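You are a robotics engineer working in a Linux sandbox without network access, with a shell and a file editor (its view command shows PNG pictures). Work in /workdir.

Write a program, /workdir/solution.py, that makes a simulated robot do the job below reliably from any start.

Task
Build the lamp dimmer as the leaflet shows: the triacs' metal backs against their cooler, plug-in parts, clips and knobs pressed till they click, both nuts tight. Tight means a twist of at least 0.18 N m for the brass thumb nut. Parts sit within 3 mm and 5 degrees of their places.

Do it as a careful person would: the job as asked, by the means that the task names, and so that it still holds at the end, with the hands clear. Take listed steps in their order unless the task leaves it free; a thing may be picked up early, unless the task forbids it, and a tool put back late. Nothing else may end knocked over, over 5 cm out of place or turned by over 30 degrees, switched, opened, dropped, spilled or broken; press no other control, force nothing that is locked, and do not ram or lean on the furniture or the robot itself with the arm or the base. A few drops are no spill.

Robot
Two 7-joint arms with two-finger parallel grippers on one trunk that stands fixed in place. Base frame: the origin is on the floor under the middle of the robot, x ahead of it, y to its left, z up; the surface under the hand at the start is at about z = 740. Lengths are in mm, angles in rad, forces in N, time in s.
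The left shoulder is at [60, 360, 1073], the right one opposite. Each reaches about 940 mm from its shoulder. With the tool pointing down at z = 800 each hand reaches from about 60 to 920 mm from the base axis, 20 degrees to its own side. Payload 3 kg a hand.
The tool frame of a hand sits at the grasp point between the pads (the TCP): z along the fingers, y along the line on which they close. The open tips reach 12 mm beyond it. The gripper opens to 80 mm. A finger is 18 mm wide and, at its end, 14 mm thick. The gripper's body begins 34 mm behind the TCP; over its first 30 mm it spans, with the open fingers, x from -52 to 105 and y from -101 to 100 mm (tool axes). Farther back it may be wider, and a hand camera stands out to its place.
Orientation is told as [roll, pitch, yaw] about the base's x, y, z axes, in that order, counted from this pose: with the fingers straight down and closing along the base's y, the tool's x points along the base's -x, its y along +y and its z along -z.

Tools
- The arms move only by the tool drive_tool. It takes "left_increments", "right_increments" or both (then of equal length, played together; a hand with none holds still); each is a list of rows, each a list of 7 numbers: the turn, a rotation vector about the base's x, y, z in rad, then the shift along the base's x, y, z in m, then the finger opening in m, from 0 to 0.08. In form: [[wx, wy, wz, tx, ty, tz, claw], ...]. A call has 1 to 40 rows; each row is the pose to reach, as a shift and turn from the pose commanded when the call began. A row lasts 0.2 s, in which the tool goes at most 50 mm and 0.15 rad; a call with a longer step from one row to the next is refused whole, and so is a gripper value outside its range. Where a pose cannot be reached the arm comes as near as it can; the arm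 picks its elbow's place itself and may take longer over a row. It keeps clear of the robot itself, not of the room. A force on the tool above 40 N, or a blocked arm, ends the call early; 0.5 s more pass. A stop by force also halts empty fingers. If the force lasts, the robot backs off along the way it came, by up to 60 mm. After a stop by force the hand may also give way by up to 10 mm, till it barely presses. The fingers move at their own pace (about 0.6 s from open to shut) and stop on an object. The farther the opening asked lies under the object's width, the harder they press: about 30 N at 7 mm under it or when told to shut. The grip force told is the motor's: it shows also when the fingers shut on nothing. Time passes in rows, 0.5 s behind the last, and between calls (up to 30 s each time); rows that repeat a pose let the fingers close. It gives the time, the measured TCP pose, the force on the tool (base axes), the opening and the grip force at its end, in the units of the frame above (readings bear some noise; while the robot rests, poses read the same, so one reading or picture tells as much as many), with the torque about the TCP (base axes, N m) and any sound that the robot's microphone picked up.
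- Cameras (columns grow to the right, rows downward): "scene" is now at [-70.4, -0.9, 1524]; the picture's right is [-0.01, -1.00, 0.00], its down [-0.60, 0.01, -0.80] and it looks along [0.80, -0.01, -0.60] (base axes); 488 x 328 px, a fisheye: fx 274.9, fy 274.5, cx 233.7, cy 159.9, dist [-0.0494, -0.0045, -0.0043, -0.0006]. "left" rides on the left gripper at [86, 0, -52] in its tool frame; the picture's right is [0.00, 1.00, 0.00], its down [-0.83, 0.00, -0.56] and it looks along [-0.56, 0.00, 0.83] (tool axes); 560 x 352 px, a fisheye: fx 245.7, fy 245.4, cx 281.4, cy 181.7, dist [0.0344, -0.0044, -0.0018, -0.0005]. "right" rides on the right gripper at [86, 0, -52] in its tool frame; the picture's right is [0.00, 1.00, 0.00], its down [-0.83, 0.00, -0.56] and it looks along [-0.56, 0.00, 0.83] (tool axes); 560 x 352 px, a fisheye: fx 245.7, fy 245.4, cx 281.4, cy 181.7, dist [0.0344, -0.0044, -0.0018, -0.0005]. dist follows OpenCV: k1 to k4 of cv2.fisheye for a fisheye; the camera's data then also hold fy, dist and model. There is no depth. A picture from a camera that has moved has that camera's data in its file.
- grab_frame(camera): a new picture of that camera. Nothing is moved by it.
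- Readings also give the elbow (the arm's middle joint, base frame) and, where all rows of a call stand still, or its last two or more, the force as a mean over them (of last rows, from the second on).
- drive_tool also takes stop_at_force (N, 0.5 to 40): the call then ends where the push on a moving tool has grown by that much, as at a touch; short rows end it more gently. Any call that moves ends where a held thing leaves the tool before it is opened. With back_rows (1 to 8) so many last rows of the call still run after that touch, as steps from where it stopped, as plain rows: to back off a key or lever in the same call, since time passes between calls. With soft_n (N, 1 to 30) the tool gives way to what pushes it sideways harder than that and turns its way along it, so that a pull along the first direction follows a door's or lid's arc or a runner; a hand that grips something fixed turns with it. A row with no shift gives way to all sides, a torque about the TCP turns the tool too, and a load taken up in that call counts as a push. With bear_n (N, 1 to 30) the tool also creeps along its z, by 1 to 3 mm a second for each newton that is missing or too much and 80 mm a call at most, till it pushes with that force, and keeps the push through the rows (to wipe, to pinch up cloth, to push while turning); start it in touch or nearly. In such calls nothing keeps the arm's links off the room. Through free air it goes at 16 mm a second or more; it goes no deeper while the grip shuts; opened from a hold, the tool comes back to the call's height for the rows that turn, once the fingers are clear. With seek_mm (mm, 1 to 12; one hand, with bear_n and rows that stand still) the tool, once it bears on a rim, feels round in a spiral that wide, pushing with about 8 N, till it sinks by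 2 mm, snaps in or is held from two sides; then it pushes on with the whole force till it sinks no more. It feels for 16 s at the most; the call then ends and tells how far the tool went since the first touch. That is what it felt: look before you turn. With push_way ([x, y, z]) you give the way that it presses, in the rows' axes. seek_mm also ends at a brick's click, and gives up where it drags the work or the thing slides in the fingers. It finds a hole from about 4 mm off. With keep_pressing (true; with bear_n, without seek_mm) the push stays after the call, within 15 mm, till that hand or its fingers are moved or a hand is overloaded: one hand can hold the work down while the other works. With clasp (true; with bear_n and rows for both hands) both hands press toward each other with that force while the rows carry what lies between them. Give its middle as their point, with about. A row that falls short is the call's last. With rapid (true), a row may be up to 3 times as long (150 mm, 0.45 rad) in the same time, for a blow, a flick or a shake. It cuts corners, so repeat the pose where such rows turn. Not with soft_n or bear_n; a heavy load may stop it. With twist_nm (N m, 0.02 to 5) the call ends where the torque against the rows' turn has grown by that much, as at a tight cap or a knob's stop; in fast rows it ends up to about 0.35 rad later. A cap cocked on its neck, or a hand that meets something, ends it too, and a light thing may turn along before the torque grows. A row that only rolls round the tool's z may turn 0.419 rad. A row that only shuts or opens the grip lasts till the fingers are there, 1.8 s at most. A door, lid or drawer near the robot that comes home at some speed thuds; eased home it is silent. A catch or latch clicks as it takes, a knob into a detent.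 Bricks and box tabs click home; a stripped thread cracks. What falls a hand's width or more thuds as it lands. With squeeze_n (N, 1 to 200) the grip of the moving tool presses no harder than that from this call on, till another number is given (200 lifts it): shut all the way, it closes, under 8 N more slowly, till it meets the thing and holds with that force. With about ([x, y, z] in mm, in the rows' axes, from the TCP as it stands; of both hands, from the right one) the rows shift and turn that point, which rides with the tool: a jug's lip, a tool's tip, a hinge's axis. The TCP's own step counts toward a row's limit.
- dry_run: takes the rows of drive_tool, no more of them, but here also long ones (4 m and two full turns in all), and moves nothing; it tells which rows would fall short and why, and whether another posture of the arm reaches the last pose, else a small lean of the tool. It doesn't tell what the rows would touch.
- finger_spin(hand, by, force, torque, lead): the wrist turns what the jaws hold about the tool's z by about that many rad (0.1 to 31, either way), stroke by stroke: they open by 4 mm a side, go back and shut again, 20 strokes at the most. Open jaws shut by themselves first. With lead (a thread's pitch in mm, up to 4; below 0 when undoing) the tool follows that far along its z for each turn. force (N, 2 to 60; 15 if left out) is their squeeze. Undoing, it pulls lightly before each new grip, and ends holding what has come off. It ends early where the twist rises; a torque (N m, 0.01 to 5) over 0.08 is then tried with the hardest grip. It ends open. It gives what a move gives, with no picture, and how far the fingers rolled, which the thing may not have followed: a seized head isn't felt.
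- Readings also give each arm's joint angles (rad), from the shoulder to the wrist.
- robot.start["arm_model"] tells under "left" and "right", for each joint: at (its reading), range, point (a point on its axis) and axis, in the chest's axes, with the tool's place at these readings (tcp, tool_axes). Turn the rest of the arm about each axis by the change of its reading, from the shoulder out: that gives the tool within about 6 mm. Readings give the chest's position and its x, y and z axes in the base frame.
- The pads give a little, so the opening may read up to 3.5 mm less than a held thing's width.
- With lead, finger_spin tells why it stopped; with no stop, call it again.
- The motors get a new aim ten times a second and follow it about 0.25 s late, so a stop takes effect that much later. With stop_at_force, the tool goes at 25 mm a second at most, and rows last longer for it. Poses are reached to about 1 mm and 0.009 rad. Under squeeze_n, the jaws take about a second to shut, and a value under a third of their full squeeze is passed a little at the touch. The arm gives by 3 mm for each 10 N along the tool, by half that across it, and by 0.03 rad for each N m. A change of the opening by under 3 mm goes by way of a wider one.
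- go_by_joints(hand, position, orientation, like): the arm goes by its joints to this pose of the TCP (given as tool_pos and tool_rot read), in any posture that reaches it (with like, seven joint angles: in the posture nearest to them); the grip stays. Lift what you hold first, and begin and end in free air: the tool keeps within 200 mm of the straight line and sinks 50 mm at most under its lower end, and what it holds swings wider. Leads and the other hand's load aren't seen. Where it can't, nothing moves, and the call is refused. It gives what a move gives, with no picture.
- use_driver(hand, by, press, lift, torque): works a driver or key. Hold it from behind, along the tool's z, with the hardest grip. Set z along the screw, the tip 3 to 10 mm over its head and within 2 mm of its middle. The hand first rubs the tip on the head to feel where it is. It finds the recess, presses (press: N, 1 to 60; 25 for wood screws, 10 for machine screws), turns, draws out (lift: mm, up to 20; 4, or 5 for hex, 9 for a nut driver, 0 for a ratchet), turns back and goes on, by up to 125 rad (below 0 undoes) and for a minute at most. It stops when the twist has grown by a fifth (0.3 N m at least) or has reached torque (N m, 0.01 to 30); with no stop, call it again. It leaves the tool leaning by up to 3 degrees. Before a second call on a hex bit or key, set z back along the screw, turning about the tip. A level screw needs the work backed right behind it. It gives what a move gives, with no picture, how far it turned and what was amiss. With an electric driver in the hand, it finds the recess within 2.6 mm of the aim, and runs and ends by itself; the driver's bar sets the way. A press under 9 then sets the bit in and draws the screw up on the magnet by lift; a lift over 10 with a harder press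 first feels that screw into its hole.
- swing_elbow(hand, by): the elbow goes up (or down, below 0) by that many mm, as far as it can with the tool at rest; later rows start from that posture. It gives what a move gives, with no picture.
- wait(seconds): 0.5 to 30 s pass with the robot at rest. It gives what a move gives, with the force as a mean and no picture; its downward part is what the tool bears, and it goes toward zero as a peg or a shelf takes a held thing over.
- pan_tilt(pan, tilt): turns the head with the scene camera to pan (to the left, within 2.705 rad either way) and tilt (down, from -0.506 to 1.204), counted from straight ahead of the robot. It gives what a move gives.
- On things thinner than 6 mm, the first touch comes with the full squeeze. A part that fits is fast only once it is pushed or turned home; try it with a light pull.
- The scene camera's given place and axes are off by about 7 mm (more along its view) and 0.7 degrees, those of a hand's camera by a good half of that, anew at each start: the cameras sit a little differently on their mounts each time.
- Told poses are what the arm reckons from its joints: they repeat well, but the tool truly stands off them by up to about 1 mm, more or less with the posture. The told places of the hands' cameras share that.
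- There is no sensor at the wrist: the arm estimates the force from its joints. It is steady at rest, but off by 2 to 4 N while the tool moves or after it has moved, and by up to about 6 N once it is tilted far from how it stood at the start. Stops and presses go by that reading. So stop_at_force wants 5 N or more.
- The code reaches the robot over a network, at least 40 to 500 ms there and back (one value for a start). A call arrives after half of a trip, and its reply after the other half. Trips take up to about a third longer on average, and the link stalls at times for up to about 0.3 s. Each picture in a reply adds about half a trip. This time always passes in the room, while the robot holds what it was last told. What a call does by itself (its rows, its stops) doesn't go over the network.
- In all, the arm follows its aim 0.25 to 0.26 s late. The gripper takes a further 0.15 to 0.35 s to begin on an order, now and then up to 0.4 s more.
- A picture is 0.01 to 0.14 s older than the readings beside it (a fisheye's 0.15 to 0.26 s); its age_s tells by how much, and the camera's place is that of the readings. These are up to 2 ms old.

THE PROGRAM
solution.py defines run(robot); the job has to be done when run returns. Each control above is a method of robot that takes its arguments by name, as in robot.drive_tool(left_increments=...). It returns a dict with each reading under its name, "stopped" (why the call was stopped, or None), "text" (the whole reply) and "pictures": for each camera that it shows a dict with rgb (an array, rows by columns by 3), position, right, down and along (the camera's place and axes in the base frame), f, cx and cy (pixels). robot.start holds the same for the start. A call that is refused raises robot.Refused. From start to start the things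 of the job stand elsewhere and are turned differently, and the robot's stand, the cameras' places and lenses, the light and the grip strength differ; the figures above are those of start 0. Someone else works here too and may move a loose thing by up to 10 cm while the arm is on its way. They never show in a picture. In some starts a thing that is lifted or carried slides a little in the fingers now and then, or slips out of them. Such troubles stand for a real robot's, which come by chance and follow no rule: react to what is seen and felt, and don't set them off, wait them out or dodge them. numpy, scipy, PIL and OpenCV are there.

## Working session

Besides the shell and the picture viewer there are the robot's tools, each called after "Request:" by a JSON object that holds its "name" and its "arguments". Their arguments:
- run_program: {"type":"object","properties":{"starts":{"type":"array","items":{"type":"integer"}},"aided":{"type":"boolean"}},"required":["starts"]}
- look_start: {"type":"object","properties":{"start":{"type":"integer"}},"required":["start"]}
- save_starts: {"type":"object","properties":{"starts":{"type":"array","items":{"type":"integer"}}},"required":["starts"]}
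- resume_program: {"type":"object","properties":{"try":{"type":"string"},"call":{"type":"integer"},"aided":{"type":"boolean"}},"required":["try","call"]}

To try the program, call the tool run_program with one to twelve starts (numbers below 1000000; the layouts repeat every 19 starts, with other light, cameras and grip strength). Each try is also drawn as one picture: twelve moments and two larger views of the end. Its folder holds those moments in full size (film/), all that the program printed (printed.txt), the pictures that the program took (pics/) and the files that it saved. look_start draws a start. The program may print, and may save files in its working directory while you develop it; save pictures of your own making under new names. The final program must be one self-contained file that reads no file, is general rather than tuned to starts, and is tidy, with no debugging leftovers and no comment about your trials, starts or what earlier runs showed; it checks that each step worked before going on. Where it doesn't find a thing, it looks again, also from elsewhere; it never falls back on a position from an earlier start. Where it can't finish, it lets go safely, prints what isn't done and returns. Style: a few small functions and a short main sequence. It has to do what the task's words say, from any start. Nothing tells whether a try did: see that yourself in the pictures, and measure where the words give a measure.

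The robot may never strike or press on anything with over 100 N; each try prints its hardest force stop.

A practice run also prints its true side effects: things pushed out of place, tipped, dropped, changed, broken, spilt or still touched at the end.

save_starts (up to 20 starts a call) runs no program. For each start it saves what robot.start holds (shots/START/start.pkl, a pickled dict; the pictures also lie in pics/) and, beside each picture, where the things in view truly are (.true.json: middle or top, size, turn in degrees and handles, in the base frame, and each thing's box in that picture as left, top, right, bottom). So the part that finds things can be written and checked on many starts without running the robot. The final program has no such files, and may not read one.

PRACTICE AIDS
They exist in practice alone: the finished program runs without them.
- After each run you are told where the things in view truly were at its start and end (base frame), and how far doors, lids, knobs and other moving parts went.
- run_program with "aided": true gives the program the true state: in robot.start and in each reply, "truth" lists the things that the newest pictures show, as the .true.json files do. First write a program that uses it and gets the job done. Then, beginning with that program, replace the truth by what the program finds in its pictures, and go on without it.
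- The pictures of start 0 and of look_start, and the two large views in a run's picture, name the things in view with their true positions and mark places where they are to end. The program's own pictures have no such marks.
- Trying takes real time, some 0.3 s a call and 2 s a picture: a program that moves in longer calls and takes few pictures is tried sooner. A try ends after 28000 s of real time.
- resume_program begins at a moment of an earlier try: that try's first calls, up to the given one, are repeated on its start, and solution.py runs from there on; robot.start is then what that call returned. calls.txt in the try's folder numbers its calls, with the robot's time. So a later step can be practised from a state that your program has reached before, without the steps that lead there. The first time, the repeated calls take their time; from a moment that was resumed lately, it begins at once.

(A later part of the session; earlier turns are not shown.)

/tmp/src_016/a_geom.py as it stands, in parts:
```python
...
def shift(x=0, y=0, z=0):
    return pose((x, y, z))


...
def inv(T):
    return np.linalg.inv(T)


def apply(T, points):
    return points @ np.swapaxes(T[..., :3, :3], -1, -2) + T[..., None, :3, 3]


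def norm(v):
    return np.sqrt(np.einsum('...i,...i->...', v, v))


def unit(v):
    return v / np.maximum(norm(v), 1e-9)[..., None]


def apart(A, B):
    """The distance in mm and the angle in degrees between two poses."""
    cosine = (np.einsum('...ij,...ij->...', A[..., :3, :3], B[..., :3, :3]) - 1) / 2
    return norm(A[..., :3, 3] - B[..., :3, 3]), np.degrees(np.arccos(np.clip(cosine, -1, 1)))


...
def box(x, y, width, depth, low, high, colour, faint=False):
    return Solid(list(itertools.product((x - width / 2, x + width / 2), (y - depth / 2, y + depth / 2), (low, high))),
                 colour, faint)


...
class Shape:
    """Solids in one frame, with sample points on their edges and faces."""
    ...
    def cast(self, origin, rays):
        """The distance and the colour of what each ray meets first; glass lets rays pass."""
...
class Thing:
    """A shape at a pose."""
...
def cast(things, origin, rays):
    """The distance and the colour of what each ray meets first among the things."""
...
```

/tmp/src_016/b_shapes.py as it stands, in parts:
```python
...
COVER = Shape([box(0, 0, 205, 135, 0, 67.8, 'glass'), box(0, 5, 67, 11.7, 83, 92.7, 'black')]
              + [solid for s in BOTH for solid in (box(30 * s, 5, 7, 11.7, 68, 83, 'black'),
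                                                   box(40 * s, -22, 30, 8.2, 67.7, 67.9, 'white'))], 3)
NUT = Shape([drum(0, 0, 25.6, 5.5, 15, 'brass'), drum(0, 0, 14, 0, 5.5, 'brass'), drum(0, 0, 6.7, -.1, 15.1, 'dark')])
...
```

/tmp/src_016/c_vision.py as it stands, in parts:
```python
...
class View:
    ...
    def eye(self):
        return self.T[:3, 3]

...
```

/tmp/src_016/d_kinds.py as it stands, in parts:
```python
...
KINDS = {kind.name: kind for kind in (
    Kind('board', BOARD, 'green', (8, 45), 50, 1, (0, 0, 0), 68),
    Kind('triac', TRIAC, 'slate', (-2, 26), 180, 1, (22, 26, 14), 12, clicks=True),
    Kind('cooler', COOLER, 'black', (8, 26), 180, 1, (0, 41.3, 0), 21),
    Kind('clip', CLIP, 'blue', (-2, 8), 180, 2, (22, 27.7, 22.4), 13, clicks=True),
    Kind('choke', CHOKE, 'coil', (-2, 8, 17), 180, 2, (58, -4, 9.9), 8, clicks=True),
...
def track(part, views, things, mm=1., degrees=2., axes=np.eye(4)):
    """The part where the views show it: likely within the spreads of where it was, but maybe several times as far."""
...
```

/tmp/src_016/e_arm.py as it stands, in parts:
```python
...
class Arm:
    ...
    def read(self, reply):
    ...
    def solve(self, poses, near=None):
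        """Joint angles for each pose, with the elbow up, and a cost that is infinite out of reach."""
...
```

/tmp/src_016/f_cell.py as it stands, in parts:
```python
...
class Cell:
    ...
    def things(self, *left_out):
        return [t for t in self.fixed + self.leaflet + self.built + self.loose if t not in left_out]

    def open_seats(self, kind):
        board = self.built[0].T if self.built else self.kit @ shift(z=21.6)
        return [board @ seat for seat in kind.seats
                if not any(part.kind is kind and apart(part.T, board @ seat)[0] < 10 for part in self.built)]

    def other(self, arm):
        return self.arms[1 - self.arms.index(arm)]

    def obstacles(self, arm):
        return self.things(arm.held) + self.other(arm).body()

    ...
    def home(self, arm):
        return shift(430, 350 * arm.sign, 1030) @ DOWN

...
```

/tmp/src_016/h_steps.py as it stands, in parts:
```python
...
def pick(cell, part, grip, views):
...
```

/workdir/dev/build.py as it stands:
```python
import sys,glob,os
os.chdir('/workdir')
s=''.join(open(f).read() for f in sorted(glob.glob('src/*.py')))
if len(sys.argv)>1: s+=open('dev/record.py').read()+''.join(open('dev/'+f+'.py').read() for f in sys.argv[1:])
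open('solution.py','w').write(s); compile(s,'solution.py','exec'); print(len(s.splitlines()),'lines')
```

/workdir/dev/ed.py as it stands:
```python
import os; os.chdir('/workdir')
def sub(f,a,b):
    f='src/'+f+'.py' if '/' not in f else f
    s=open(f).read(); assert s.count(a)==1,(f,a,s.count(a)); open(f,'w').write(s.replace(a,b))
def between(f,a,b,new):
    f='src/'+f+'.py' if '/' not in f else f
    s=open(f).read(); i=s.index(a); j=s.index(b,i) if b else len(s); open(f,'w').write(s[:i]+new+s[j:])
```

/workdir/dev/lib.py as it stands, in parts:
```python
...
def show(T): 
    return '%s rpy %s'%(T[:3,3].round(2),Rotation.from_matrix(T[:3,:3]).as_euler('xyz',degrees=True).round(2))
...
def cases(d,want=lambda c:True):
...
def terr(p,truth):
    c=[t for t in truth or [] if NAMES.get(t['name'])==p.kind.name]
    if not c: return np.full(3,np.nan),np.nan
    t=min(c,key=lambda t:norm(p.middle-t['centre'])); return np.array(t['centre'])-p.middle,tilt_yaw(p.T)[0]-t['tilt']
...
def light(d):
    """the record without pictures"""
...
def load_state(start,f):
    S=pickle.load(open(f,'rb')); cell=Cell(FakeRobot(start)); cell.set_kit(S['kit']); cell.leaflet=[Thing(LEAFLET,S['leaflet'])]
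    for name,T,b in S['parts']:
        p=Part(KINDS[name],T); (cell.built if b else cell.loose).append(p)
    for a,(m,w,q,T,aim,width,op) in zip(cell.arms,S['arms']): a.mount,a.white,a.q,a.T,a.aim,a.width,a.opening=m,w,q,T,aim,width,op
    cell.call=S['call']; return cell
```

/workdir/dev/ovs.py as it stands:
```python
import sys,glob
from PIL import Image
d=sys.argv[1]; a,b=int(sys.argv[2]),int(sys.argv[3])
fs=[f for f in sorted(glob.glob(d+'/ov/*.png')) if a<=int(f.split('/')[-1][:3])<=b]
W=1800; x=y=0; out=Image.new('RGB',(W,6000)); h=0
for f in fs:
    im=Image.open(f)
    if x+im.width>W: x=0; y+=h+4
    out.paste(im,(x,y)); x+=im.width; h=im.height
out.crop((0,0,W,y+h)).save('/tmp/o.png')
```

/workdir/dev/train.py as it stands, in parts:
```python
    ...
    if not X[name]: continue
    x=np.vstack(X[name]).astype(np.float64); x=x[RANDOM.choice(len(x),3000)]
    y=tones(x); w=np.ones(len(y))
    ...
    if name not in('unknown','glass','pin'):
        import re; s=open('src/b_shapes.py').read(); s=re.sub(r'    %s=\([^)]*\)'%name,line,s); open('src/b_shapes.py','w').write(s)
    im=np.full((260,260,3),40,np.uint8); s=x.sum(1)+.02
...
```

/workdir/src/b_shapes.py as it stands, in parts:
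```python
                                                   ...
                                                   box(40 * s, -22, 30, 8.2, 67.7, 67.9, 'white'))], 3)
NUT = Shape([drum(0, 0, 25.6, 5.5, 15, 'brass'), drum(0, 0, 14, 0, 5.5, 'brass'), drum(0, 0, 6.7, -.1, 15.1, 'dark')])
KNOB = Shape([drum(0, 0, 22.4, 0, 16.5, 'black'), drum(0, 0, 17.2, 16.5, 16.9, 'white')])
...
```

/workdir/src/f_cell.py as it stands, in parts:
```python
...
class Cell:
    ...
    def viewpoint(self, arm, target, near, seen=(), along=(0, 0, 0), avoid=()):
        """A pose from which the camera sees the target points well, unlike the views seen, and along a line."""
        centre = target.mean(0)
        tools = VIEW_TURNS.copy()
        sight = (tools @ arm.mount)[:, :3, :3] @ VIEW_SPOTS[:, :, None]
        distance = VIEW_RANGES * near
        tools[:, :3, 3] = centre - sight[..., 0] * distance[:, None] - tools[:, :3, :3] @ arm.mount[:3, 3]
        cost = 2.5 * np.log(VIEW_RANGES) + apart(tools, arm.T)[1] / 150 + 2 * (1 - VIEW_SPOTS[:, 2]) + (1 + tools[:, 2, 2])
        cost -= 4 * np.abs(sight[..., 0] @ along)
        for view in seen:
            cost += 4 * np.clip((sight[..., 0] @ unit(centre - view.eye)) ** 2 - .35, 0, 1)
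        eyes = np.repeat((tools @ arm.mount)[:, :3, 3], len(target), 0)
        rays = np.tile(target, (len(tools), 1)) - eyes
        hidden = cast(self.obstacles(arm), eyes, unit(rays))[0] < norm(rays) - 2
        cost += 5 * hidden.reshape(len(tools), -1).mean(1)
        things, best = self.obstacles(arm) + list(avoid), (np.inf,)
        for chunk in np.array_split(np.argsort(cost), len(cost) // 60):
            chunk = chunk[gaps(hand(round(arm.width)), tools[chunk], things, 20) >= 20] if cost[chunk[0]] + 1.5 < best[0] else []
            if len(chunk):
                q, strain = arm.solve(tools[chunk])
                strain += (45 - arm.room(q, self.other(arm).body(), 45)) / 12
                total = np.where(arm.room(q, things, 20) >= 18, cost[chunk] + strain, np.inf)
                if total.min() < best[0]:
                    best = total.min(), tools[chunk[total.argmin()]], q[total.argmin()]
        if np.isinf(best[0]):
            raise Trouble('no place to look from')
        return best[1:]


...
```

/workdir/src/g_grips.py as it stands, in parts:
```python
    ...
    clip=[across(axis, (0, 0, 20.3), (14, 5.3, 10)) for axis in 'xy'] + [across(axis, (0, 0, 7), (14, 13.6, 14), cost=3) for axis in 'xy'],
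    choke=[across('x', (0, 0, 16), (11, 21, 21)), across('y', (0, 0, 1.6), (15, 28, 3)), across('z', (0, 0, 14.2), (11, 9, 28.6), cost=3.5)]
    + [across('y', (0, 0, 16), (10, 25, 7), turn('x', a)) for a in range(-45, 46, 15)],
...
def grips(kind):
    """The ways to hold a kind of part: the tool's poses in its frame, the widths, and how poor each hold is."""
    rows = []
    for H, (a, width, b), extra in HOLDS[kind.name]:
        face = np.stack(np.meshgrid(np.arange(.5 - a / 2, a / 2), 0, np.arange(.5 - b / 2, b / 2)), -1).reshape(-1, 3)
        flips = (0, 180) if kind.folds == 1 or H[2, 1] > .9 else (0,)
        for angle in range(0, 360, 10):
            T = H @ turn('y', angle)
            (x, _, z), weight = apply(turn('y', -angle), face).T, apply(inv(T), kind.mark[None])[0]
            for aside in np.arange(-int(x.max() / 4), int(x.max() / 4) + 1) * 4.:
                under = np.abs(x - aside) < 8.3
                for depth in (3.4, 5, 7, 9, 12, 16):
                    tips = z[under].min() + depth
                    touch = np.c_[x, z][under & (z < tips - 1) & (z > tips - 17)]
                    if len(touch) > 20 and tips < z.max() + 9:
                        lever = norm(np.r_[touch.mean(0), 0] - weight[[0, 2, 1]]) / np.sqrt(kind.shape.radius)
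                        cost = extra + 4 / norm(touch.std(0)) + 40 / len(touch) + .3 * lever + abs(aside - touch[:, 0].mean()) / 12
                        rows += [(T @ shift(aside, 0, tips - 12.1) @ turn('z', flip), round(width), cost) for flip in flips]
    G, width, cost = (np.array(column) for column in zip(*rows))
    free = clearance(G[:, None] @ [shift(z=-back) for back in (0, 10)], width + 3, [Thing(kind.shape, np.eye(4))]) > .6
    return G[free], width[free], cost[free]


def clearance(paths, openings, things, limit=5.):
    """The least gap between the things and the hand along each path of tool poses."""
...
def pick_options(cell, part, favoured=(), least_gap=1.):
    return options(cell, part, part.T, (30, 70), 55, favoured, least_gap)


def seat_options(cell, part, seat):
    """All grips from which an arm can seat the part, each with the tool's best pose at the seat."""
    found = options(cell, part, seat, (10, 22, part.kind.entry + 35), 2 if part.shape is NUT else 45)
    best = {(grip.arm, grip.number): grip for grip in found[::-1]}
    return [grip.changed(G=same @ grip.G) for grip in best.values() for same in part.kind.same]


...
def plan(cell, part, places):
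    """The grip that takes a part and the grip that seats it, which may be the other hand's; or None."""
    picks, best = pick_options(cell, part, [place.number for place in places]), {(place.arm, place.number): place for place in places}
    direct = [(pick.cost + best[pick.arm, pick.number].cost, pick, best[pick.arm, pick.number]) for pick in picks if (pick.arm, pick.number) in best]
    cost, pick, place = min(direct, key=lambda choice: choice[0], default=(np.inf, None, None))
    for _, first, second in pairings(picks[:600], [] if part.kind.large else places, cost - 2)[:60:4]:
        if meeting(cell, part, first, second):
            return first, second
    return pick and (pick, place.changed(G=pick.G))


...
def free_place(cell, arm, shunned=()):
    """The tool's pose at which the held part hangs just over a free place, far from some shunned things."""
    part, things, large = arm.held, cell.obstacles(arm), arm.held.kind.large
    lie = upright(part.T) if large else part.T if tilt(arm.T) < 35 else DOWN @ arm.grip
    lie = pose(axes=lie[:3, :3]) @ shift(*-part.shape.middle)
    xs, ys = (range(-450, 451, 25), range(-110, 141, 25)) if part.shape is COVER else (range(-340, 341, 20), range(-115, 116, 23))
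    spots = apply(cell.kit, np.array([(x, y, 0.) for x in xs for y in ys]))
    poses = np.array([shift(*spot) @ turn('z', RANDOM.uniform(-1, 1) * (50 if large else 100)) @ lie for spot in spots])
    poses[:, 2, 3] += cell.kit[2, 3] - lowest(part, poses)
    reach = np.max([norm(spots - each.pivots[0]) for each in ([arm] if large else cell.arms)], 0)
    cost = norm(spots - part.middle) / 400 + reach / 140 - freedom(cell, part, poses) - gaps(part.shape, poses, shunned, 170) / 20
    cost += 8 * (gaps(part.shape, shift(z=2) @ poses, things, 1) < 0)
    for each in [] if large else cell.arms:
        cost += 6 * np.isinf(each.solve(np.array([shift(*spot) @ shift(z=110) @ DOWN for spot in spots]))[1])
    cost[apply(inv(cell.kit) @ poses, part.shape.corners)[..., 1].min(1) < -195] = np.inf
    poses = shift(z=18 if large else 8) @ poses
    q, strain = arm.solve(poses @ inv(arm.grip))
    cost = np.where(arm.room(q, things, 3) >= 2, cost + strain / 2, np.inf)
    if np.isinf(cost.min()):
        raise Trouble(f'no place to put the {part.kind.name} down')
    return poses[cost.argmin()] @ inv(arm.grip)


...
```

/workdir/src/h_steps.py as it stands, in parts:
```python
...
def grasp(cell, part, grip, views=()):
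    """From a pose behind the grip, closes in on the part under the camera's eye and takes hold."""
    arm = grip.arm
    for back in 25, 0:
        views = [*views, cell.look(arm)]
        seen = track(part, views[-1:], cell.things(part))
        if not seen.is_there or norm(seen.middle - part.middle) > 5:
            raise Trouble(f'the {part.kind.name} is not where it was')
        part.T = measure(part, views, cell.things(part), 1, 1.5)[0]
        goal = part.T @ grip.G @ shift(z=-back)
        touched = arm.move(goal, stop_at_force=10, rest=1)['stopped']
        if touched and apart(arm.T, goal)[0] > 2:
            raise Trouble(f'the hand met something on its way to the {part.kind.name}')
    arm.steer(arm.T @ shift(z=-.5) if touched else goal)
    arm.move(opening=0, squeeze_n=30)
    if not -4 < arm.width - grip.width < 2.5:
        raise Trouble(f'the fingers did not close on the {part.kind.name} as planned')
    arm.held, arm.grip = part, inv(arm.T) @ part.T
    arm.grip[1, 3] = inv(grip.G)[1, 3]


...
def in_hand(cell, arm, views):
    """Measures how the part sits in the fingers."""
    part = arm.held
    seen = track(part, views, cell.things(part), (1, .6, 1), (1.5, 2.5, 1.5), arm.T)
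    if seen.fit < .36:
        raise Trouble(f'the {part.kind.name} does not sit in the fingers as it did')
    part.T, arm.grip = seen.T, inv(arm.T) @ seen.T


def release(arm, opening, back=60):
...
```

View /tmp/o.png

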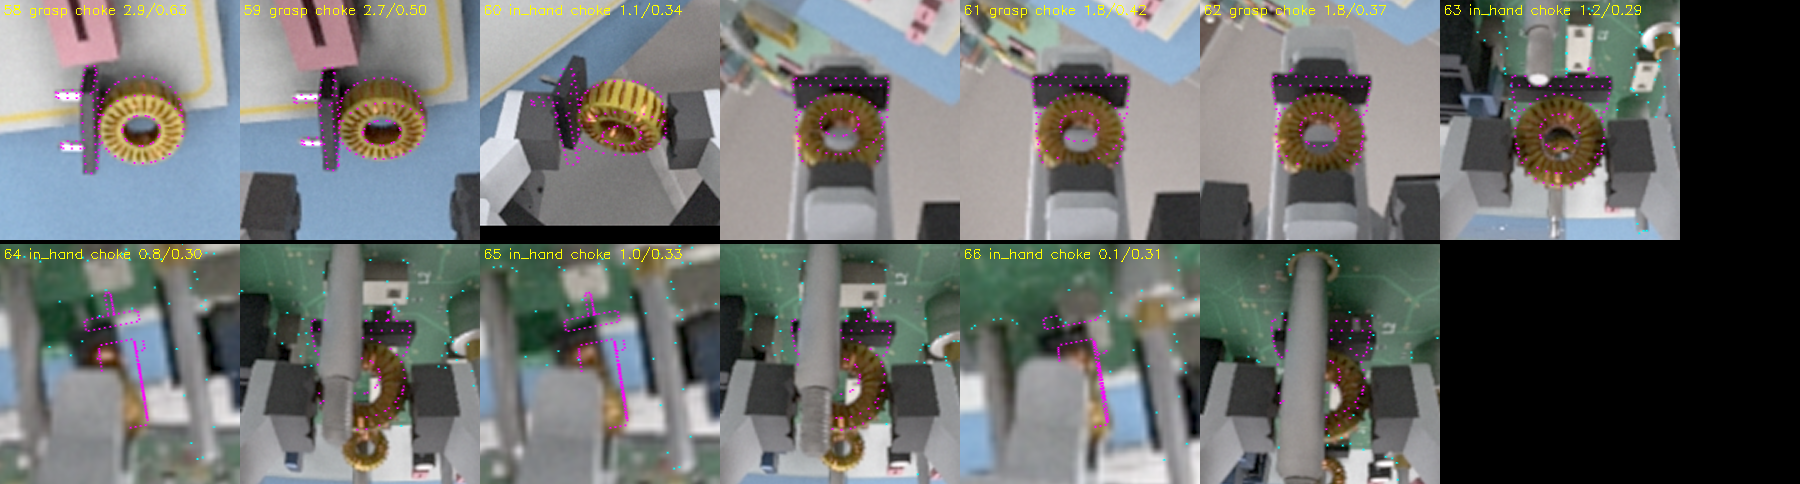

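```bash
cd /workdir; export OMP_NUM_THREADS=1 OPENBLAS_NUM_THREADS=1; cat > dev/errs.py <<'E'
import re,glob,sys,collections,numpy as np
R=collections.defaultdict(list)
for r in sorted(glob.glob('/workdir/runs/01[4-9]_*')+glob.glob('/workdir/runs/02*')):
    if len(sys.argv)>1 and not any(k in r for k in sys.argv[1:]): continue
    try: L=open(r+'/log.txt').read().splitlines()
    except: continue
    for l in L:
        m=re.search(r'(\d+) (\w+) (\w+) (-?[\d.]+)/([\d.]+) .*true \[(.*)\] tilt (\d+)/(\d+)',l)
        if m:
            e=np.linalg.norm(eval(m.group(6))); dt=abs(int(m.group(7))-int(m.group(8))); fit=float(m.group(5))+float(m.group(4))/8
            R[m.group(2),m.group(3)].append((fit,e,dt,r[-11:],m.group(1)))
for k,v in sorted(R.items()):
    a=np.array([x[:3] for x in v]); bad=[x for x in v if x[1]>(4 if k[1] in('board','cover') else 2.8) or x[2]>8]
    print(k,len(v),'fit p5 %.2f med %.2f'%tuple(np.percentile(a[:,0],[5,50])),'err med %.1f p95 %.1f'%tuple(np.percentile(a[:,1],[50,95])),' '.join('%s#%s(%.2f,%.0fmm,%d)'%(x[3].replace('start',''),x[4],*x[:3]) for x in bad[:9]),len(bad))
E
python3 dev/errs.py; cat > /tmp/t1.py <<'E'
exec(open('/workdir/dev/lib.py').read())
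for k in KINDS.values():
    G,w,c=grips(k)
    gap=clearance(G[:, None] @ [shift(z=-back) for back in (0, 10)], w + 3, [Thing(k.shape, np.eye(4))])
    print(k.name,[(int(x),int((w==x).sum()),int(((w==x)&(gap>1.2)).sum()),round(c[w==x].min(),1),round(c[(w==x)&(gap>1.2)].min(initial=99),1),round(np.percentile(c[w==x],90),1)) for x in np.unique(w)])
E
python3 /tmp/t1.py | sed 's/np.float64//g'
```

```text
('grasp', 'board') 44 fit p5 0.85 med 0.94 err med 0.8 p95 1.3  0
('grasp', 'capac') 187 fit p5 0.85 med 1.07 err med 0.9 p95 1.6 /014_1#86(-0.44,61mm,2) /015_5#82(-0.42,64mm,1) 016_33#83(1.00,3mm,2) 3
('grasp', 'choke') 178 fit p5 0.67 med 0.90 err med 1.1 p95 2.5 /014_4#55(0.89,4mm,0) 015_15#63(0.61,3mm,0) 016_21#64(0.68,3mm,1) 016_33#49(0.94,3mm,1) 016_39#68(0.74,4mm,4) 016_51#62(0.59,3mm,8) 6
('grasp', 'clip') 84 fit p5 0.73 med 0.91 err med 1.1 p95 1.9 016_33#30(0.55,1mm,18) 016_33#31(0.58,1mm,17) 2
('grasp', 'coole') 62 fit p5 0.74 med 0.97 err med 0.8 p95 1.4  0
('grasp', 'cover') 50 fit p5 0.73 med 0.80 err med 0.9 p95 2.2  0
('grasp', 'fuse') 80 fit p5 0.78 med 1.07 err med 1.2 p95 2.2  0
('grasp', 'knob') 58 fit p5 1.03 med 1.11 err med 1.0 p95 1.8  0
('grasp', 'nut') 98 fit p5 0.83 med 1.02 err med 0.9 p95 1.7 016_30#112(0.94,4mm,7) 1
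('grasp', 'triac') 84 fit p5 0.97 med 1.22 err med 0.8 p95 2.1 /014_1#18(1.16,4mm,3) 015_10#15(0.97,5mm,14) 2
('in_hand', 'board') 61 fit p5 0.63 med 0.81 err med 0.8 p95 1.4  0
('in_hand', 'capac') 170 fit p5 0.64 med 0.85 err med 1.1 p95 2.3 /014_1#153(0.59,1mm,10) /014_1#154(0.57,2mm,28) /014_1#155(0.50,2mm,41) /014_9#98(0.81,2mm,9) 015_17#86(0.65,1mm,11) 016_21#89(0.95,4mm,2) 016_21#90(0.79,4mm,2) 016_33#87(0.88,3mm,3) 016_39#114(0.71,3mm,4) 9
('in_hand', 'choke') 174 fit p5 0.62 med 0.76 err med 1.3 p95 3.8 /014_4#56(0.87,3mm,0) /014_9#54(0.85,4mm,4) /014_9#55(0.83,3mm,6) /014_9#56(0.78,4mm,4) 015_10#64(0.82,3mm,1) /015_8#59(0.82,5mm,1) /015_8#60(0.71,3mm,3) /015_8#61(0.72,4mm,4) 016_33#50(0.88,4mm,0) 21
('in_hand', 'clip') 135 fit p5 0.52 med 0.68 err med 1.1 p95 2.0 016_33#32(0.73,2mm,15) 016_33#33(0.39,2mm,16) 016_33#34(0.48,1mm,12) 016_33#35(0.45,1mm,12) 4
('in_hand', 'coole') 81 fit p5 0.70 med 0.95 err med 0.9 p95 1.8  0
('in_hand', 'cover') 62 fit p5 0.59 med 0.67 err med 1.8 p95 2.9  0
('in_hand', 'fuse') 82 fit p5 0.61 med 0.87 err med 1.1 p95 2.5 /015_6#83(0.87,4mm,3) /015_6#84(0.90,3mm,4) 2
('in_hand', 'knob') 88 fit p5 0.68 med 0.88 err med 0.8 p95 2.1 /015_8#130(0.80,3mm,4) /015_8#131(0.81,3mm,4) 2
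('in_hand', 'nut') 112 fit p5 0.88 med 0.98 err med 1.1 p95 2.2 /014_0#125(1.03,3mm,1) 016_51#138(0.97,3mm,0) 2
('in_hand', 'triac') 134 fit p5 0.75 med 0.96 err med 1.0 p95 1.7 /014_7#24(0.76,1mm,9) 016_21#11(0.82,3mm,0) 2
('put_in', 'board') 20 fit p5 0.87 med 0.92 err med 0.7 p95 1.0  0
('put_in', 'capac') 37 fit p5 0.79 med 1.02 err med 1.0 p95 2.4 /014_1#156(0.14,14mm,88) /014_9#99(0.62,2mm,9) 2
('put_in', 'choke') 39 fit p5 0.69 med 0.86 err med 1.2 p95 2.4 /014_1#71(0.34,5mm,21) /015_8#62(0.80,3mm,0) 2
('put_in', 'clip') 40 fit p5 0.73 med 0.84 err med 1.0 p95 1.7  0
('put_in', 'coole') 20 fit p5 0.87 med 0.94 err med 0.7 p95 1.7  0
('put_in', 'cover') 18 fit p5 0.80 med 0.86 err med 1.1 p95 1.9  0
('put_in', 'fuse') 19 fit p5 0.67 med 0.84 err med 1.1 p95 2.1  0
('put_in', 'knob') 28 fit p5 1.02 med 1.10 err med 0.8 p95 1.4  0
('put_in', 'nut') 25 fit p5 0.81 med 1.10 err med 1.1 p95 1.7  0
('put_in', 'triac') 40 fit p5 1.00 med 1.11 err med 0.9 p95 1.7  0
('study', 'board') 22 fit p5 0.81 med 0.92 err med 0.9 p95 1.4  0
('study', 'capac') 85 fit p5 -0.17 med 1.05 err med 0.8 p95 65.0 /014_1#88(-0.29,66mm,39) /014_1#89(-0.28,74mm,27) /014_1#100(-0.07,66mm,17) /014_1#101(-0.20,75mm,32) /014_1#107(0.06,41mm,123) /014_1#108(0.06,36mm,70) /014_1#157(0.68,1mm,23) /015_5#83(-0.25,63mm,34) /015_5#84(-0.33,67mm,45) 10
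('study', 'choke') 91 fit p5 -0.27 med 0.87 err med 0.9 p95 86.2 /014_0#70(-0.34,72mm,4) /014_0#71(-0.43,69mm,43) /014_0#73(-0.23,84mm,21) /014_0#74(-0.20,80mm,17) /014_0#76(-0.39,81mm,79) /014_0#77(-0.26,67mm,59) /014_0#79(-0.28,56mm,30) /014_0#80(-0.24,73mm,51) 015_13#61(-0.30,104mm,39) 14
('study', 'clip') 47 fit p5 -0.35 med 0.90 err med 0.8 p95 43.3 /014_4#40(0.47,1mm,168) 015_13#39(-0.31,75mm,96) 015_13#40(-0.36,76mm,122) 016_33#29(0.79,1mm,18) 016_34#33(-0.52,49mm,111) 016_34#34(-0.40,31mm,116) 6
('study', 'coole') 20 fit p5 0.85 med 0.96 err med 0.5 p95 1.5  0
('study', 'cover') 29 fit p5 0.64 med 0.78 err med 0.9 p95 1.8  0
('study', 'fuse') 38 fit p5 0.60 med 0.95 err med 0.9 p95 8.7 016_30#64(-0.11,20mm,17) 016_30#65(-0.07,16mm,13) 016_37#71(0.76,7mm,177) 3
('study', 'knob') 29 fit p5 0.93 med 1.04 err med 1.2 p95 1.5  0
('study', 'nut') 80 fit p5 0.81 med 0.98 err med 0.8 p95 1.4  0
('study', 'triac') 64 fit p5 0.65 med 1.05 err med 1.0 p95 9.3 /014_7#9(0.58,13mm,175) /014_7#17(0.64,5mm,14) /014_9#15(0.77,12mm,171) 015_10#12(0.32,10mm,22) 015_15#15(0.69,11mm,170) 016_34#8(0.75,5mm,13) 016_34#17(0.60,3mm,3) 7
board [(9, 382, 266, (1.9), (1.9), (4.3)), (10, 426, 218, (1.4), (1.4), (3.7)), (12, 98, 64, (3.1), (3.2), (5.3))]
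triac [(5, 1970, 1970, (0.8), (0.8), (3.8)), (16, 1212, 1212, (1.1), (1.1), (3.6))]
cooler [(8, 1340, 1288, (2.7), (2.7), (5.2)), (13, 1924, 1840, (2.5), (2.5), (4.9)), (20, 3112, 916, (1.5), (1.5), (4.1)), (21, 540, 494, (3.3), (3.3), (5.3)), (24, 3448, 3360, (1.0), (1.0), (4.8))]
clip [(5, 103, 83, (1.9), (2.1), (4.5)), (14, 1954, 1954, (2.6), (2.6), (6.8))]
choke [(11, 606, 586, (1.0), (1.0), (3.9)), (25, 671, 621, (1.7), (1.7), (3.8)), (28, 342, 342, (2.8), (2.8), (4.1)), (29, 100, 52, (5.8), (6.2), (7.5))]
fuse [(10, 1136, 1136, (0.9), (0.9), (4.0)), (18, 156, 64, (1.9), (2.7), (4.1)), (24, 808, 808, (1.0), (1.0), (3.8))]
capacitor [(10, 1180, 1180, (0.9), (0.9), (4.0)), (19, 370, 288, (0.9), (1.0), (3.9)), (26, 812, 812, (0.9), (0.9), (3.8))]
cover [(12, 1692, 1686, (1.1), (1.1), (3.8)), (67, 634, 621, (2.9), (2.9), (5.7))]
nut [(26, 494, 494, (1.9), (1.9), (3.8))]
knob [(23, 695, 695, (1.1), (1.1), (3.8))]
```

```bash
cd /workdir; export OMP_NUM_THREADS=1 OPENBLAS_NUM_THREADS=1; python3 - <<'E'
exec(open('dev/ed.py').read())
sub('g_grips',"[shift(z=-back) for back in (0, 10)], width + 3","[shift(z=-back) for back in (-.8, 10)], width + 3")
E
cat > /tmp/t1.py <<'E'
exec(open('/workdir/dev/lib.py').read())
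for k in KINDS.values():
    G,w,c=grips(k)
    print(k.name,[(int(x),int((w==x).sum()),round(c[w==x].min(),1)) for x in np.unique(w)])
import re
for r in sorted(glob.glob('runs/01[4-9]_*')):
    ns=set()
    for l in open(r+'/log.txt'):
        m=re.search(r'(\d+) in_hand (\w+) (-?[\d.]+)/([\d.]+) .*true \[(.*)\] tilt (\d+)/(\d+)',l)
        if m and (float(m.group(4))+float(m.group(3))/8<.6 or abs(int(m.group(6))-int(m.group(7)))>8) and m.group(2) not in ('cover','board'): ns.add(int(m.group(1)))
    for c in cases(r,lambda c:c['what']=='track' and c['n'] in ns):
        p=c['part']; a=track(p,c['views'],c['things'],*c['args']); b=track(p,c['views'],c['things'],1.5,6.)
        f=lambda s:'%.2f %4.0f e%.1f t%3.0f'%(s.fit,s.score,norm(terr(s,c['truth'])[0]),terr(s,c['truth'])[1])
        print(r[5:],c['n'],p.kind.name,len(c['views']),'|',f(a),'|',f(b),'| %.0f deg'%apart(a.T,b.T)[1],flush=True)
E
python3 /tmp/t1.py | sed 's/np.float64//g'
```

```text
board [(9, 370, (1.9)), (10, 452, (1.4)), (12, 82, (3.1))]
triac [(5, 1970, (0.8)), (16, 1212, (1.1))]
cooler [(8, 1324, (2.7)), (13, 1896, (2.5)), (20, 3056, (1.5)), (21, 512, (3.3)), (24, 3378, (1.0))]
clip [(5, 89, (2.1)), (14, 1954, (2.6))]
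choke [(11, 602, (1.0)), (25, 639, (1.7)), (28, 342, (2.8)), (29, 68, (5.8))]
fuse [(10, 1136, (0.9)), (18, 88, (2.4)), (24, 808, (1.0))]
capacitor [(10, 1180, (0.9)), (19, 320, (0.9)), (26, 812, (0.9))]
cover [(12, 1686, (1.1)), (67, 620, (2.9))]
nut [(26, 494, (1.9))]
knob [(23, 695, (1.1))]
014_start1 46 clip 1 | 0.66  592 e1.3 t -0 | 0.69  406 e1.6 t -0 | 1 deg
014_start1 47 clip 2 | 0.50  208 e1.1 t  0 | 0.60  240 e1.4 t  2 | 2 deg
014_start1 48 clip 2 | 0.54  126 e2.1 t -0 | 0.54  140 e2.2 t  0 | 1 deg
014_start1 131 capacitor 1 | 0.54  622 e1.1 t -1 | 0.53  522 e1.3 t  1 | 3 deg
014_start1 153 capacitor 2 | 0.60  764 e1.4 t-10 | 0.75  721 e1.0 t -4 | 7 deg
014_start1 154 capacitor 2 | 0.56  569 e1.5 t-28 | 0.50  580 e1.5 t-27 | 1 deg
014_start1 155 capacitor 2 | 0.53  583 e2.8 t-41 | 0.52  597 e3.0 t-41 | 2 deg
014_start4 45 clip 2 | 0.60  188 e1.4 t -2 | 0.50   88 e0.6 t -2 | 2 deg
014_start7 24 triac 2 | 0.72  259 e1.2 t -9 | 0.75  232 e1.3 t -8 | 1 deg
014_start7 46 clip 1 | 0.51  394 e1.5 t -1 | 0.45  221 e1.1 t  3 | 4 deg
014_start7 47 clip 2 | 0.53  240 e1.1 t -2 | 0.56  190 e1.3 t  0 | 4 deg
014_start7 48 clip 2 | 0.61  274 e1.3 t -0 | 0.63  274 e1.3 t  1 | 2 deg
014_start9 39 clip 2 | 0.56  163 e0.4 t -1 | 0.56  149 e0.4 t  2 | 2 deg
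014_start9 98 capacitor 2 | 0.81 1186 e1.8 t -9 | 0.81 1148 e1.9 t -8 | 2 deg
014_start9 137 knob 1 | 0.59  242 e0.4 t -0 | 0.59  213 e0.4 t -0 | 0 deg
015_start10 46 clip 2 | 0.54  167 e1.0 t  1 | 0.56  273 e1.4 t  5 | 6 deg
015_start10 160 knob 1 | 0.57  255 e0.9 t -0 | 0.58  326 e0.8 t -0 | 7 deg
015_start13 34 clip 1 | 0.52  448 e1.5 t -2 | 0.70  395 e1.2 t  2 | 4 deg
015_start17 35 clip 1 | 0.68  590 e1.4 t  1 | 0.64  305 e1.1 t  1 | 3 deg
015_start17 86 capacitor 2 | 0.65 1485 e1.7 t-11 | 0.68 1483 e1.8 t -8 | 3 deg
015_start17 87 capacitor 2 | 0.36  220 e1.5 t -5 | 0.40  250 e1.4 t -4 | 2 deg
015_start6 103 capacitor 1 | 0.52  713 e1.3 t -0 | 0.58  594 e2.4 t  1 | 2 deg
016_start21 43 clip 2 | 0.58  402 e1.7 t -0 | 0.58  410 e1.7 t -0 | 1 deg
016_start21 100 capacitor 1 | 0.60  791 e1.7 t  0 | 0.70  859 e1.9 t  1 | 1 deg
016_start30 33 clip 1 | 0.53  253 e1.0 t -1 | 0.55  250 e0.9 t -1 | 1 deg
016_start30 34 clip 1 | 0.56  273 e0.9 t -2 | 0.58  278 e2.4 t -1 | 0 deg
016_start30 72 fuse 1 | 0.55  341 e1.2 t  1 | 0.61  385 e0.7 t  1 | 2 deg
016_start30 75 fuse 2 | 0.62  114 e2.7 t -0 | 0.62  143 e2.8 t  1 | 2 deg
016_start30 129 knob 1 | 0.57  524 e1.4 t  0 | 0.56  535 e1.7 t -0 | 1 deg
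016_start33 32 clip 1 | 0.75  527 e1.5 t-12 | 0.76  467 e1.4 t -8 | 5 deg
016_start33 33 clip 2 | 0.39  201 e2.1 t-16 | 0.50  213 e1.0 t-10 | 6 deg
016_start33 34 clip 2 | 0.44  154 e1.3 t-13 | 0.47   53 e1.9 t-11 | 4 deg
016_start33 35 clip 2 | 0.45  180 e1.1 t-12 | 0.56   79 e0.5 t -1 | 12 deg
016_start33 57 choke 2 | 0.58  551 e1.9 t 10 | 0.59  542 e0.8 t  5 | 8 deg
016_start39 28 cooler 2 | 0.56 1134 e0.6 t -1 | 0.56 1094 e0.7 t -2 | 0 deg
016_start39 38 clip 1 | 0.54  317 e1.5 t  0 | 0.59  296 e1.2 t  2 | 2 deg
016_start39 47 clip 2 | 0.59  300 e0.2 t -1 | 0.63  363 e0.4 t  1 | 2 deg
016_start51 34 clip 1 | 0.42  281 e1.9 t -3 | 0.54  217 e3.3 t  1 | 4 deg
016_start51 42 clip 1 | 0.57  470 e1.4 t -1 | 0.63  469 e1.3 t  0 | 1 deg
016_start51 60 choke 2 | 0.51  727 e2.3 t  9 | 0.68 1045 e0.8 t  1 | 16 deg
016_start51 63 choke 1 | 0.71 1257 e3.2 t  2 | 0.72 1357 e3.1 t  2 | 0 deg
016_start51 64 choke 2 | 0.39  350 e4.9 t-15 | 0.51  496 e5.4 t  2 | 17 deg
016_start51 65 choke 2 | 0.45  457 e3.9 t-14 | 0.50  470 e3.3 t-12 | 4 deg
016_start51 66 choke 2 | 0.43  242 e3.3 t -8 | 0.41  252 e3.5 t -7 | 5 deg
016_start51 90 fuse 2 | 0.59  161 e2.2 t -0 | 0.53  136 e2.0 t -1 | 1 deg
016_start51 91 fuse 2 | 0.60  106 e2.0 t -1 | 0.77  257 e2.3 t -0 | 1 deg
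```

```bash
cd /workdir; export OMP_NUM_THREADS=1 OPENBLAS_NUM_THREADS=1; python3 - <<'E'
exec(open('dev/ed.py').read())
sub('g_grips',"(11, 9, 28.6), cost=3.5)","(11, 9, 28.6), cost=5)")
sub('g_grips','''    """The grip that takes a part and the grip that seats it, which may be the other hand's; or None."""
    picks, best = pick_options(cell, part, [place.number for place in places]), {(place.arm, place.number): place for place in places}
''','''    """The firm grip that takes a part and the grip that seats it, which may be the other hand's; or None."""
    best = {(place.arm, place.number): place for place in places}
    picks = [pick for pick in pick_options(cell, part, [place.number for place in places]) if grips(part.kind)[2][pick.number] < 7]
''')
sub('g_grips',"""(range(-340, 341, 20), range(-115, 116, 23))
    spots = apply(cell.kit, np.array([(x, y, 0.) for x in xs for y in ys]))
""","""(range(-340, 341, 20), range(-132, 116, 19))
    spots = apply(cell.kit, np.array([(x, y, 0.) for x in xs for y in ys] * 2))
""")
sub('h_steps',"""    seen = track(part, views, cell.things(part), (1, .6, 1), (1.5, 2.5, 1.5), arm.T)
    if seen.fit < .36:
""","""    seen = track(part, views, cell.things(part), (1, .6, 1), (1.5, 2.5, 1.5), arm.T)
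    if seen.fit < .62:
        twisted = track(part, views, cell.things(part), 1.5, 6.)
        seen = twisted if twisted.fit > seen.fit + .1 else seen
    if seen.fit < .36:
""")
E
cat > /tmp/t1.py <<'E'
exec(open('/workdir/dev/lib.py').read())
start=light('runs/016_start34')[0]
for k in range(8):
    cell=load_state(start,'runs/016_start34/state_13.pkl')
    nut=[p for p in cell.loose if p.shape is NUT][0]
    seat=cell.open_seats(nut.kind)[0]
    g=pick_options(cell,nut,least_gap=-.9)[0]; a=g.arm
    a.T=shift(z=75)@g.tool; a.q=a.solve(a.T[None])[0][0]; a.width=25; a.held=nut; a.grip=inv(g.G); nut.T=a.T@a.grip
    b=cell.other(a); b.T=cell.home(b); b.q=b.solve(b.T[None])[0][0]
    t=time.time(); tool=free_place(cell,a); t=time.time()-t
    nut.T=shift(z=-8)@tool@a.grip; a.held=None
    o=plan(cell,nut,seat_options(cell,nut,seat))
    print(show(inv(cell.kit)@nut.T),'%.1fs'%t,o and (o[0].arm.side,o[0].width,round(o[0].cost,1),round(o[1].cost,1)))
E
python3 /tmp/t1.py; python3 dev/ovs.py runs/016_start33 28 36
```

```text
[  20.09 -131.16    0.79] rpy [  2.41   6.   -74.07] 2.4s ('left', np.int64(26), np.float64(2.6), np.float64(2.7))
[  80.11 -131.16    0.79] rpy [  2.41   6.   -75.36] 2.3s ('left', np.int64(26), np.float64(2.8), np.float64(2.6))
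[  20.19 -131.18    0.79] rpy [  2.41   6.   -81.34] 2.4s ('left', np.int64(26), np.float64(2.7), np.float64(2.7))
[  79.63 -131.24    0.79] rpy [  2.41   6.   -42.34] 2.4s ('left', np.int64(26), np.float64(2.6), np.float64(2.7))
[  59.74 -131.2     0.79] rpy [  2.41   6.   -49.88] 2.4s ('left', np.int64(26), np.float64(2.8), np.float64(2.7))
[  39.96 -131.16    0.79] rpy [  2.41   6.   -65.09] 2.2s ('left', np.int64(26), np.float64(2.7), np.float64(2.7))
[  20.33 -131.22    0.79] rpy [  2.41   6.   -90.77] 2.5s ('left', np.int64(26), np.float64(2.7), np.float64(2.6))
[ -59.79 -131.18    0.79] rpy [  2.41   6.   -82.78] 2.5s ('left', np.int64(26), np.float64(2.6), np.float64(2.6))
```

View /tmp/o.png

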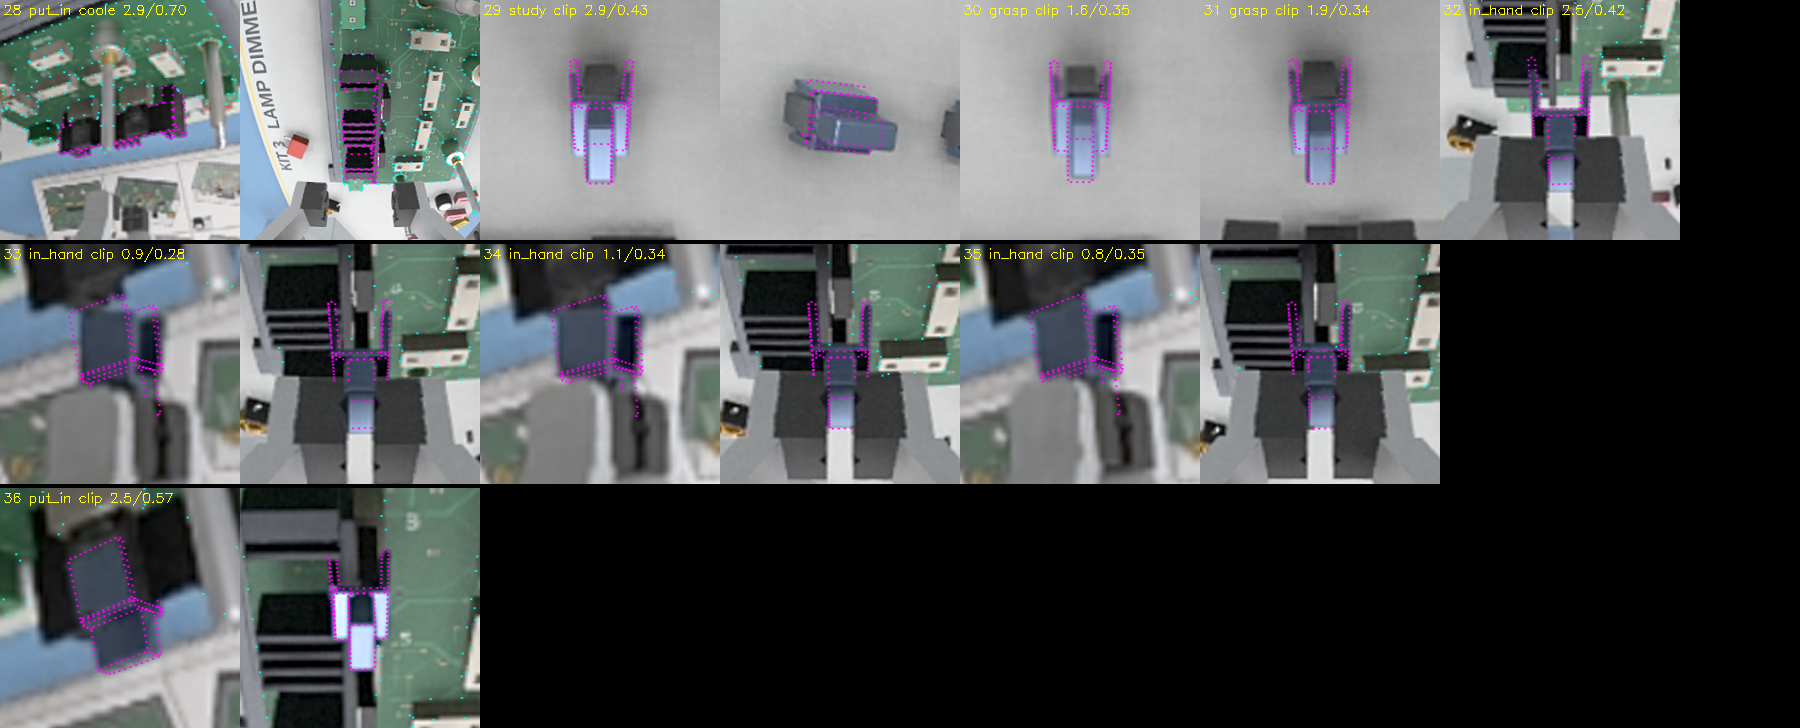

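```bash
cd /workdir; python3 dev/ovs.py runs/016_start21 69 76; sed -n 131,150p runs/016_start21/log.txt | cut -c1-150
```

```text
[424]    69 study fuse 3.6/0.68 [1760, 1528] true [-0.1, -0.7, -0.6] tilt 90/87
[424]   plan 3.8+5.2 left w24/33 tilt 9 [  0. -13.   3.] -> right w24 place tilt 30 [-0.  8. 23.]
[427]    70 grasp fuse 3.5/0.78 moved 1.3 mm 6.7 deg true [-0.3, -0.1, 0.6] tilt 90/91
[429]    71 grasp fuse -1.4/0.56 moved 0.3 mm 0.4 deg true [-0.0, -0.4, -0.1] tilt 90/87
[429] TROUBLE the fuse is not where it was
[429]   grasp w 32.9 of 24 F [-2.  0.  1.] g 0
[429]   -- clear_hands
[438]    72 study fuse 3.3/0.67 [1725] true [0.2, 0.2, 0.4] tilt 90/91
[438]   plan 3.6+5.2 left w24/33 tilt 11 [  0. -13.   3.] -> right w24 place tilt 30 [-0.  8. 23.]
[441]    73 grasp fuse 3.3/0.81 moved 0.7 mm 0.2 deg true [-0.1, -0.3, 0.8] tilt 90/91
[443]    74 grasp fuse 0.5/0.58 moved 0.7 mm 3.5 deg true [-0.3, -0.6, 0.2] tilt 90/90
[448]   grasp w 22.9 of 24 F [-1. -1. -0.] g 28
[449]   -- hand_over
[454]    75 in_hand fuse 2.4/0.58 moved 1.6 mm 0.6 deg true [-0.2, -0.4, -0.5] tilt 25/25
[456]    76 grasp fuse 2.7/0.68 moved 0.2 mm 0.4 deg true [-0.2, -0.3, -0.4] tilt 25/25
[458]    77 grasp fuse 2.7/0.76 moved 0.6 mm 1.2 deg true [0.0, -0.8, -0.1] tilt 25/24
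[463]   grasp w 23.3 of 24 F [-0. -0.  0.] g 27
[470]    78 in_hand fuse 2.8/0.49 moved 1.1 mm 3.4 deg true [0.1, -0.7, 1.3] tilt 1/3
[475]    79 in_hand fuse 2.2/0.56 moved 1.8 mm 0.6 deg true [-0.6, -0.8, -0.5] tilt 3/1
[480]    80 in_hand fuse 2.5/0.54 moved 0.5 mm 2.6 deg true [-0.8, 0.3, 0.3] tilt 3/3
```

View /tmp/o.png

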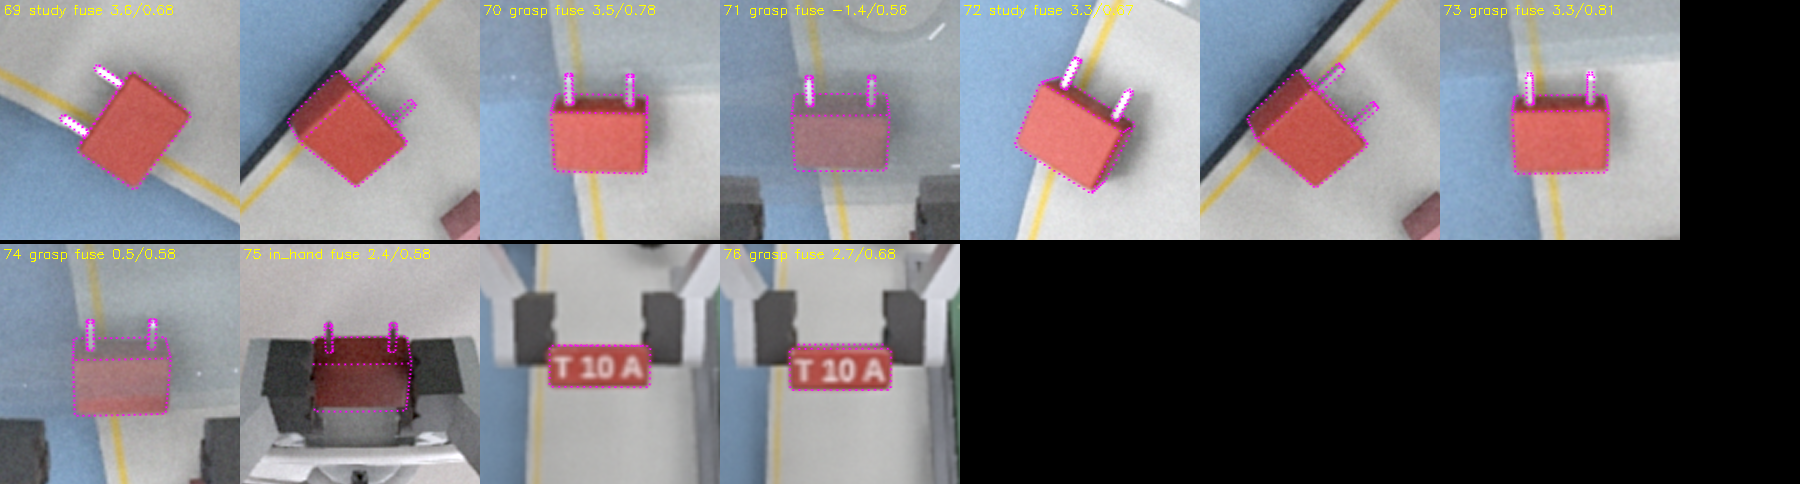

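```bash
cd /workdir; export OMP_NUM_THREADS=1 OPENBLAS_NUM_THREADS=1; python3 - <<'E'
exec(open('dev/ed.py').read())
sub('h_steps',"if not seen.is_there or norm(seen.middle - part.middle) > 5:","if not (seen.is_there or seen.edge_fit > .45) or norm(seen.middle - part.middle) > 5:")
sub('b_shapes',"NUT = Shape(","COVER_WALLS = Shape([box(0, 0, 205, 135, 0, 66, 'unknown')], 500)\nNUT = Shape(")
sub('f_cell',"""        hidden = cast(self.obstacles(arm), eyes, unit(rays))[0] < norm(rays) - 2
""","""        walls = [Thing(COVER_WALLS, part.T) for part in self.loose if part.shape is COVER]
        hidden = cast(self.obstacles(arm) + walls, eyes, unit(rays))[0] < norm(rays) - 2
""")
E
grep -h " grasp " runs/01[3-6]*/log.txt | grep moved | awk '{split($5,a,"/"); if (a[1]<0.6) print}' | cut -c1-140; python3 dev/build.py hooks; rm -rf /tmp/src_017; cp -r src /tmp/src_017
```

```text
[490]    78 grasp fuse -3.7/0.03 moved 0.1 mm 0.0 deg true [73.2, -26.9, 1.1] tilt 90/87
[531]    86 grasp capac -3.6/0.01 moved 0.3 mm 0.1 deg true [52.8, 29.8, -0.4] tilt 90/88
[509]    82 grasp capac -3.6/0.03 moved 0.6 mm 0.0 deg true [23.1, -60.0, -0.4] tilt 90/91
[429]    71 grasp fuse -1.4/0.56 moved 0.3 mm 0.4 deg true [-0.0, -0.4, -0.1] tilt 90/87
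[443]    74 grasp fuse 0.5/0.58 moved 0.7 mm 3.5 deg true [-0.3, -0.6, 0.2] tilt 90/90
2052 lines
```

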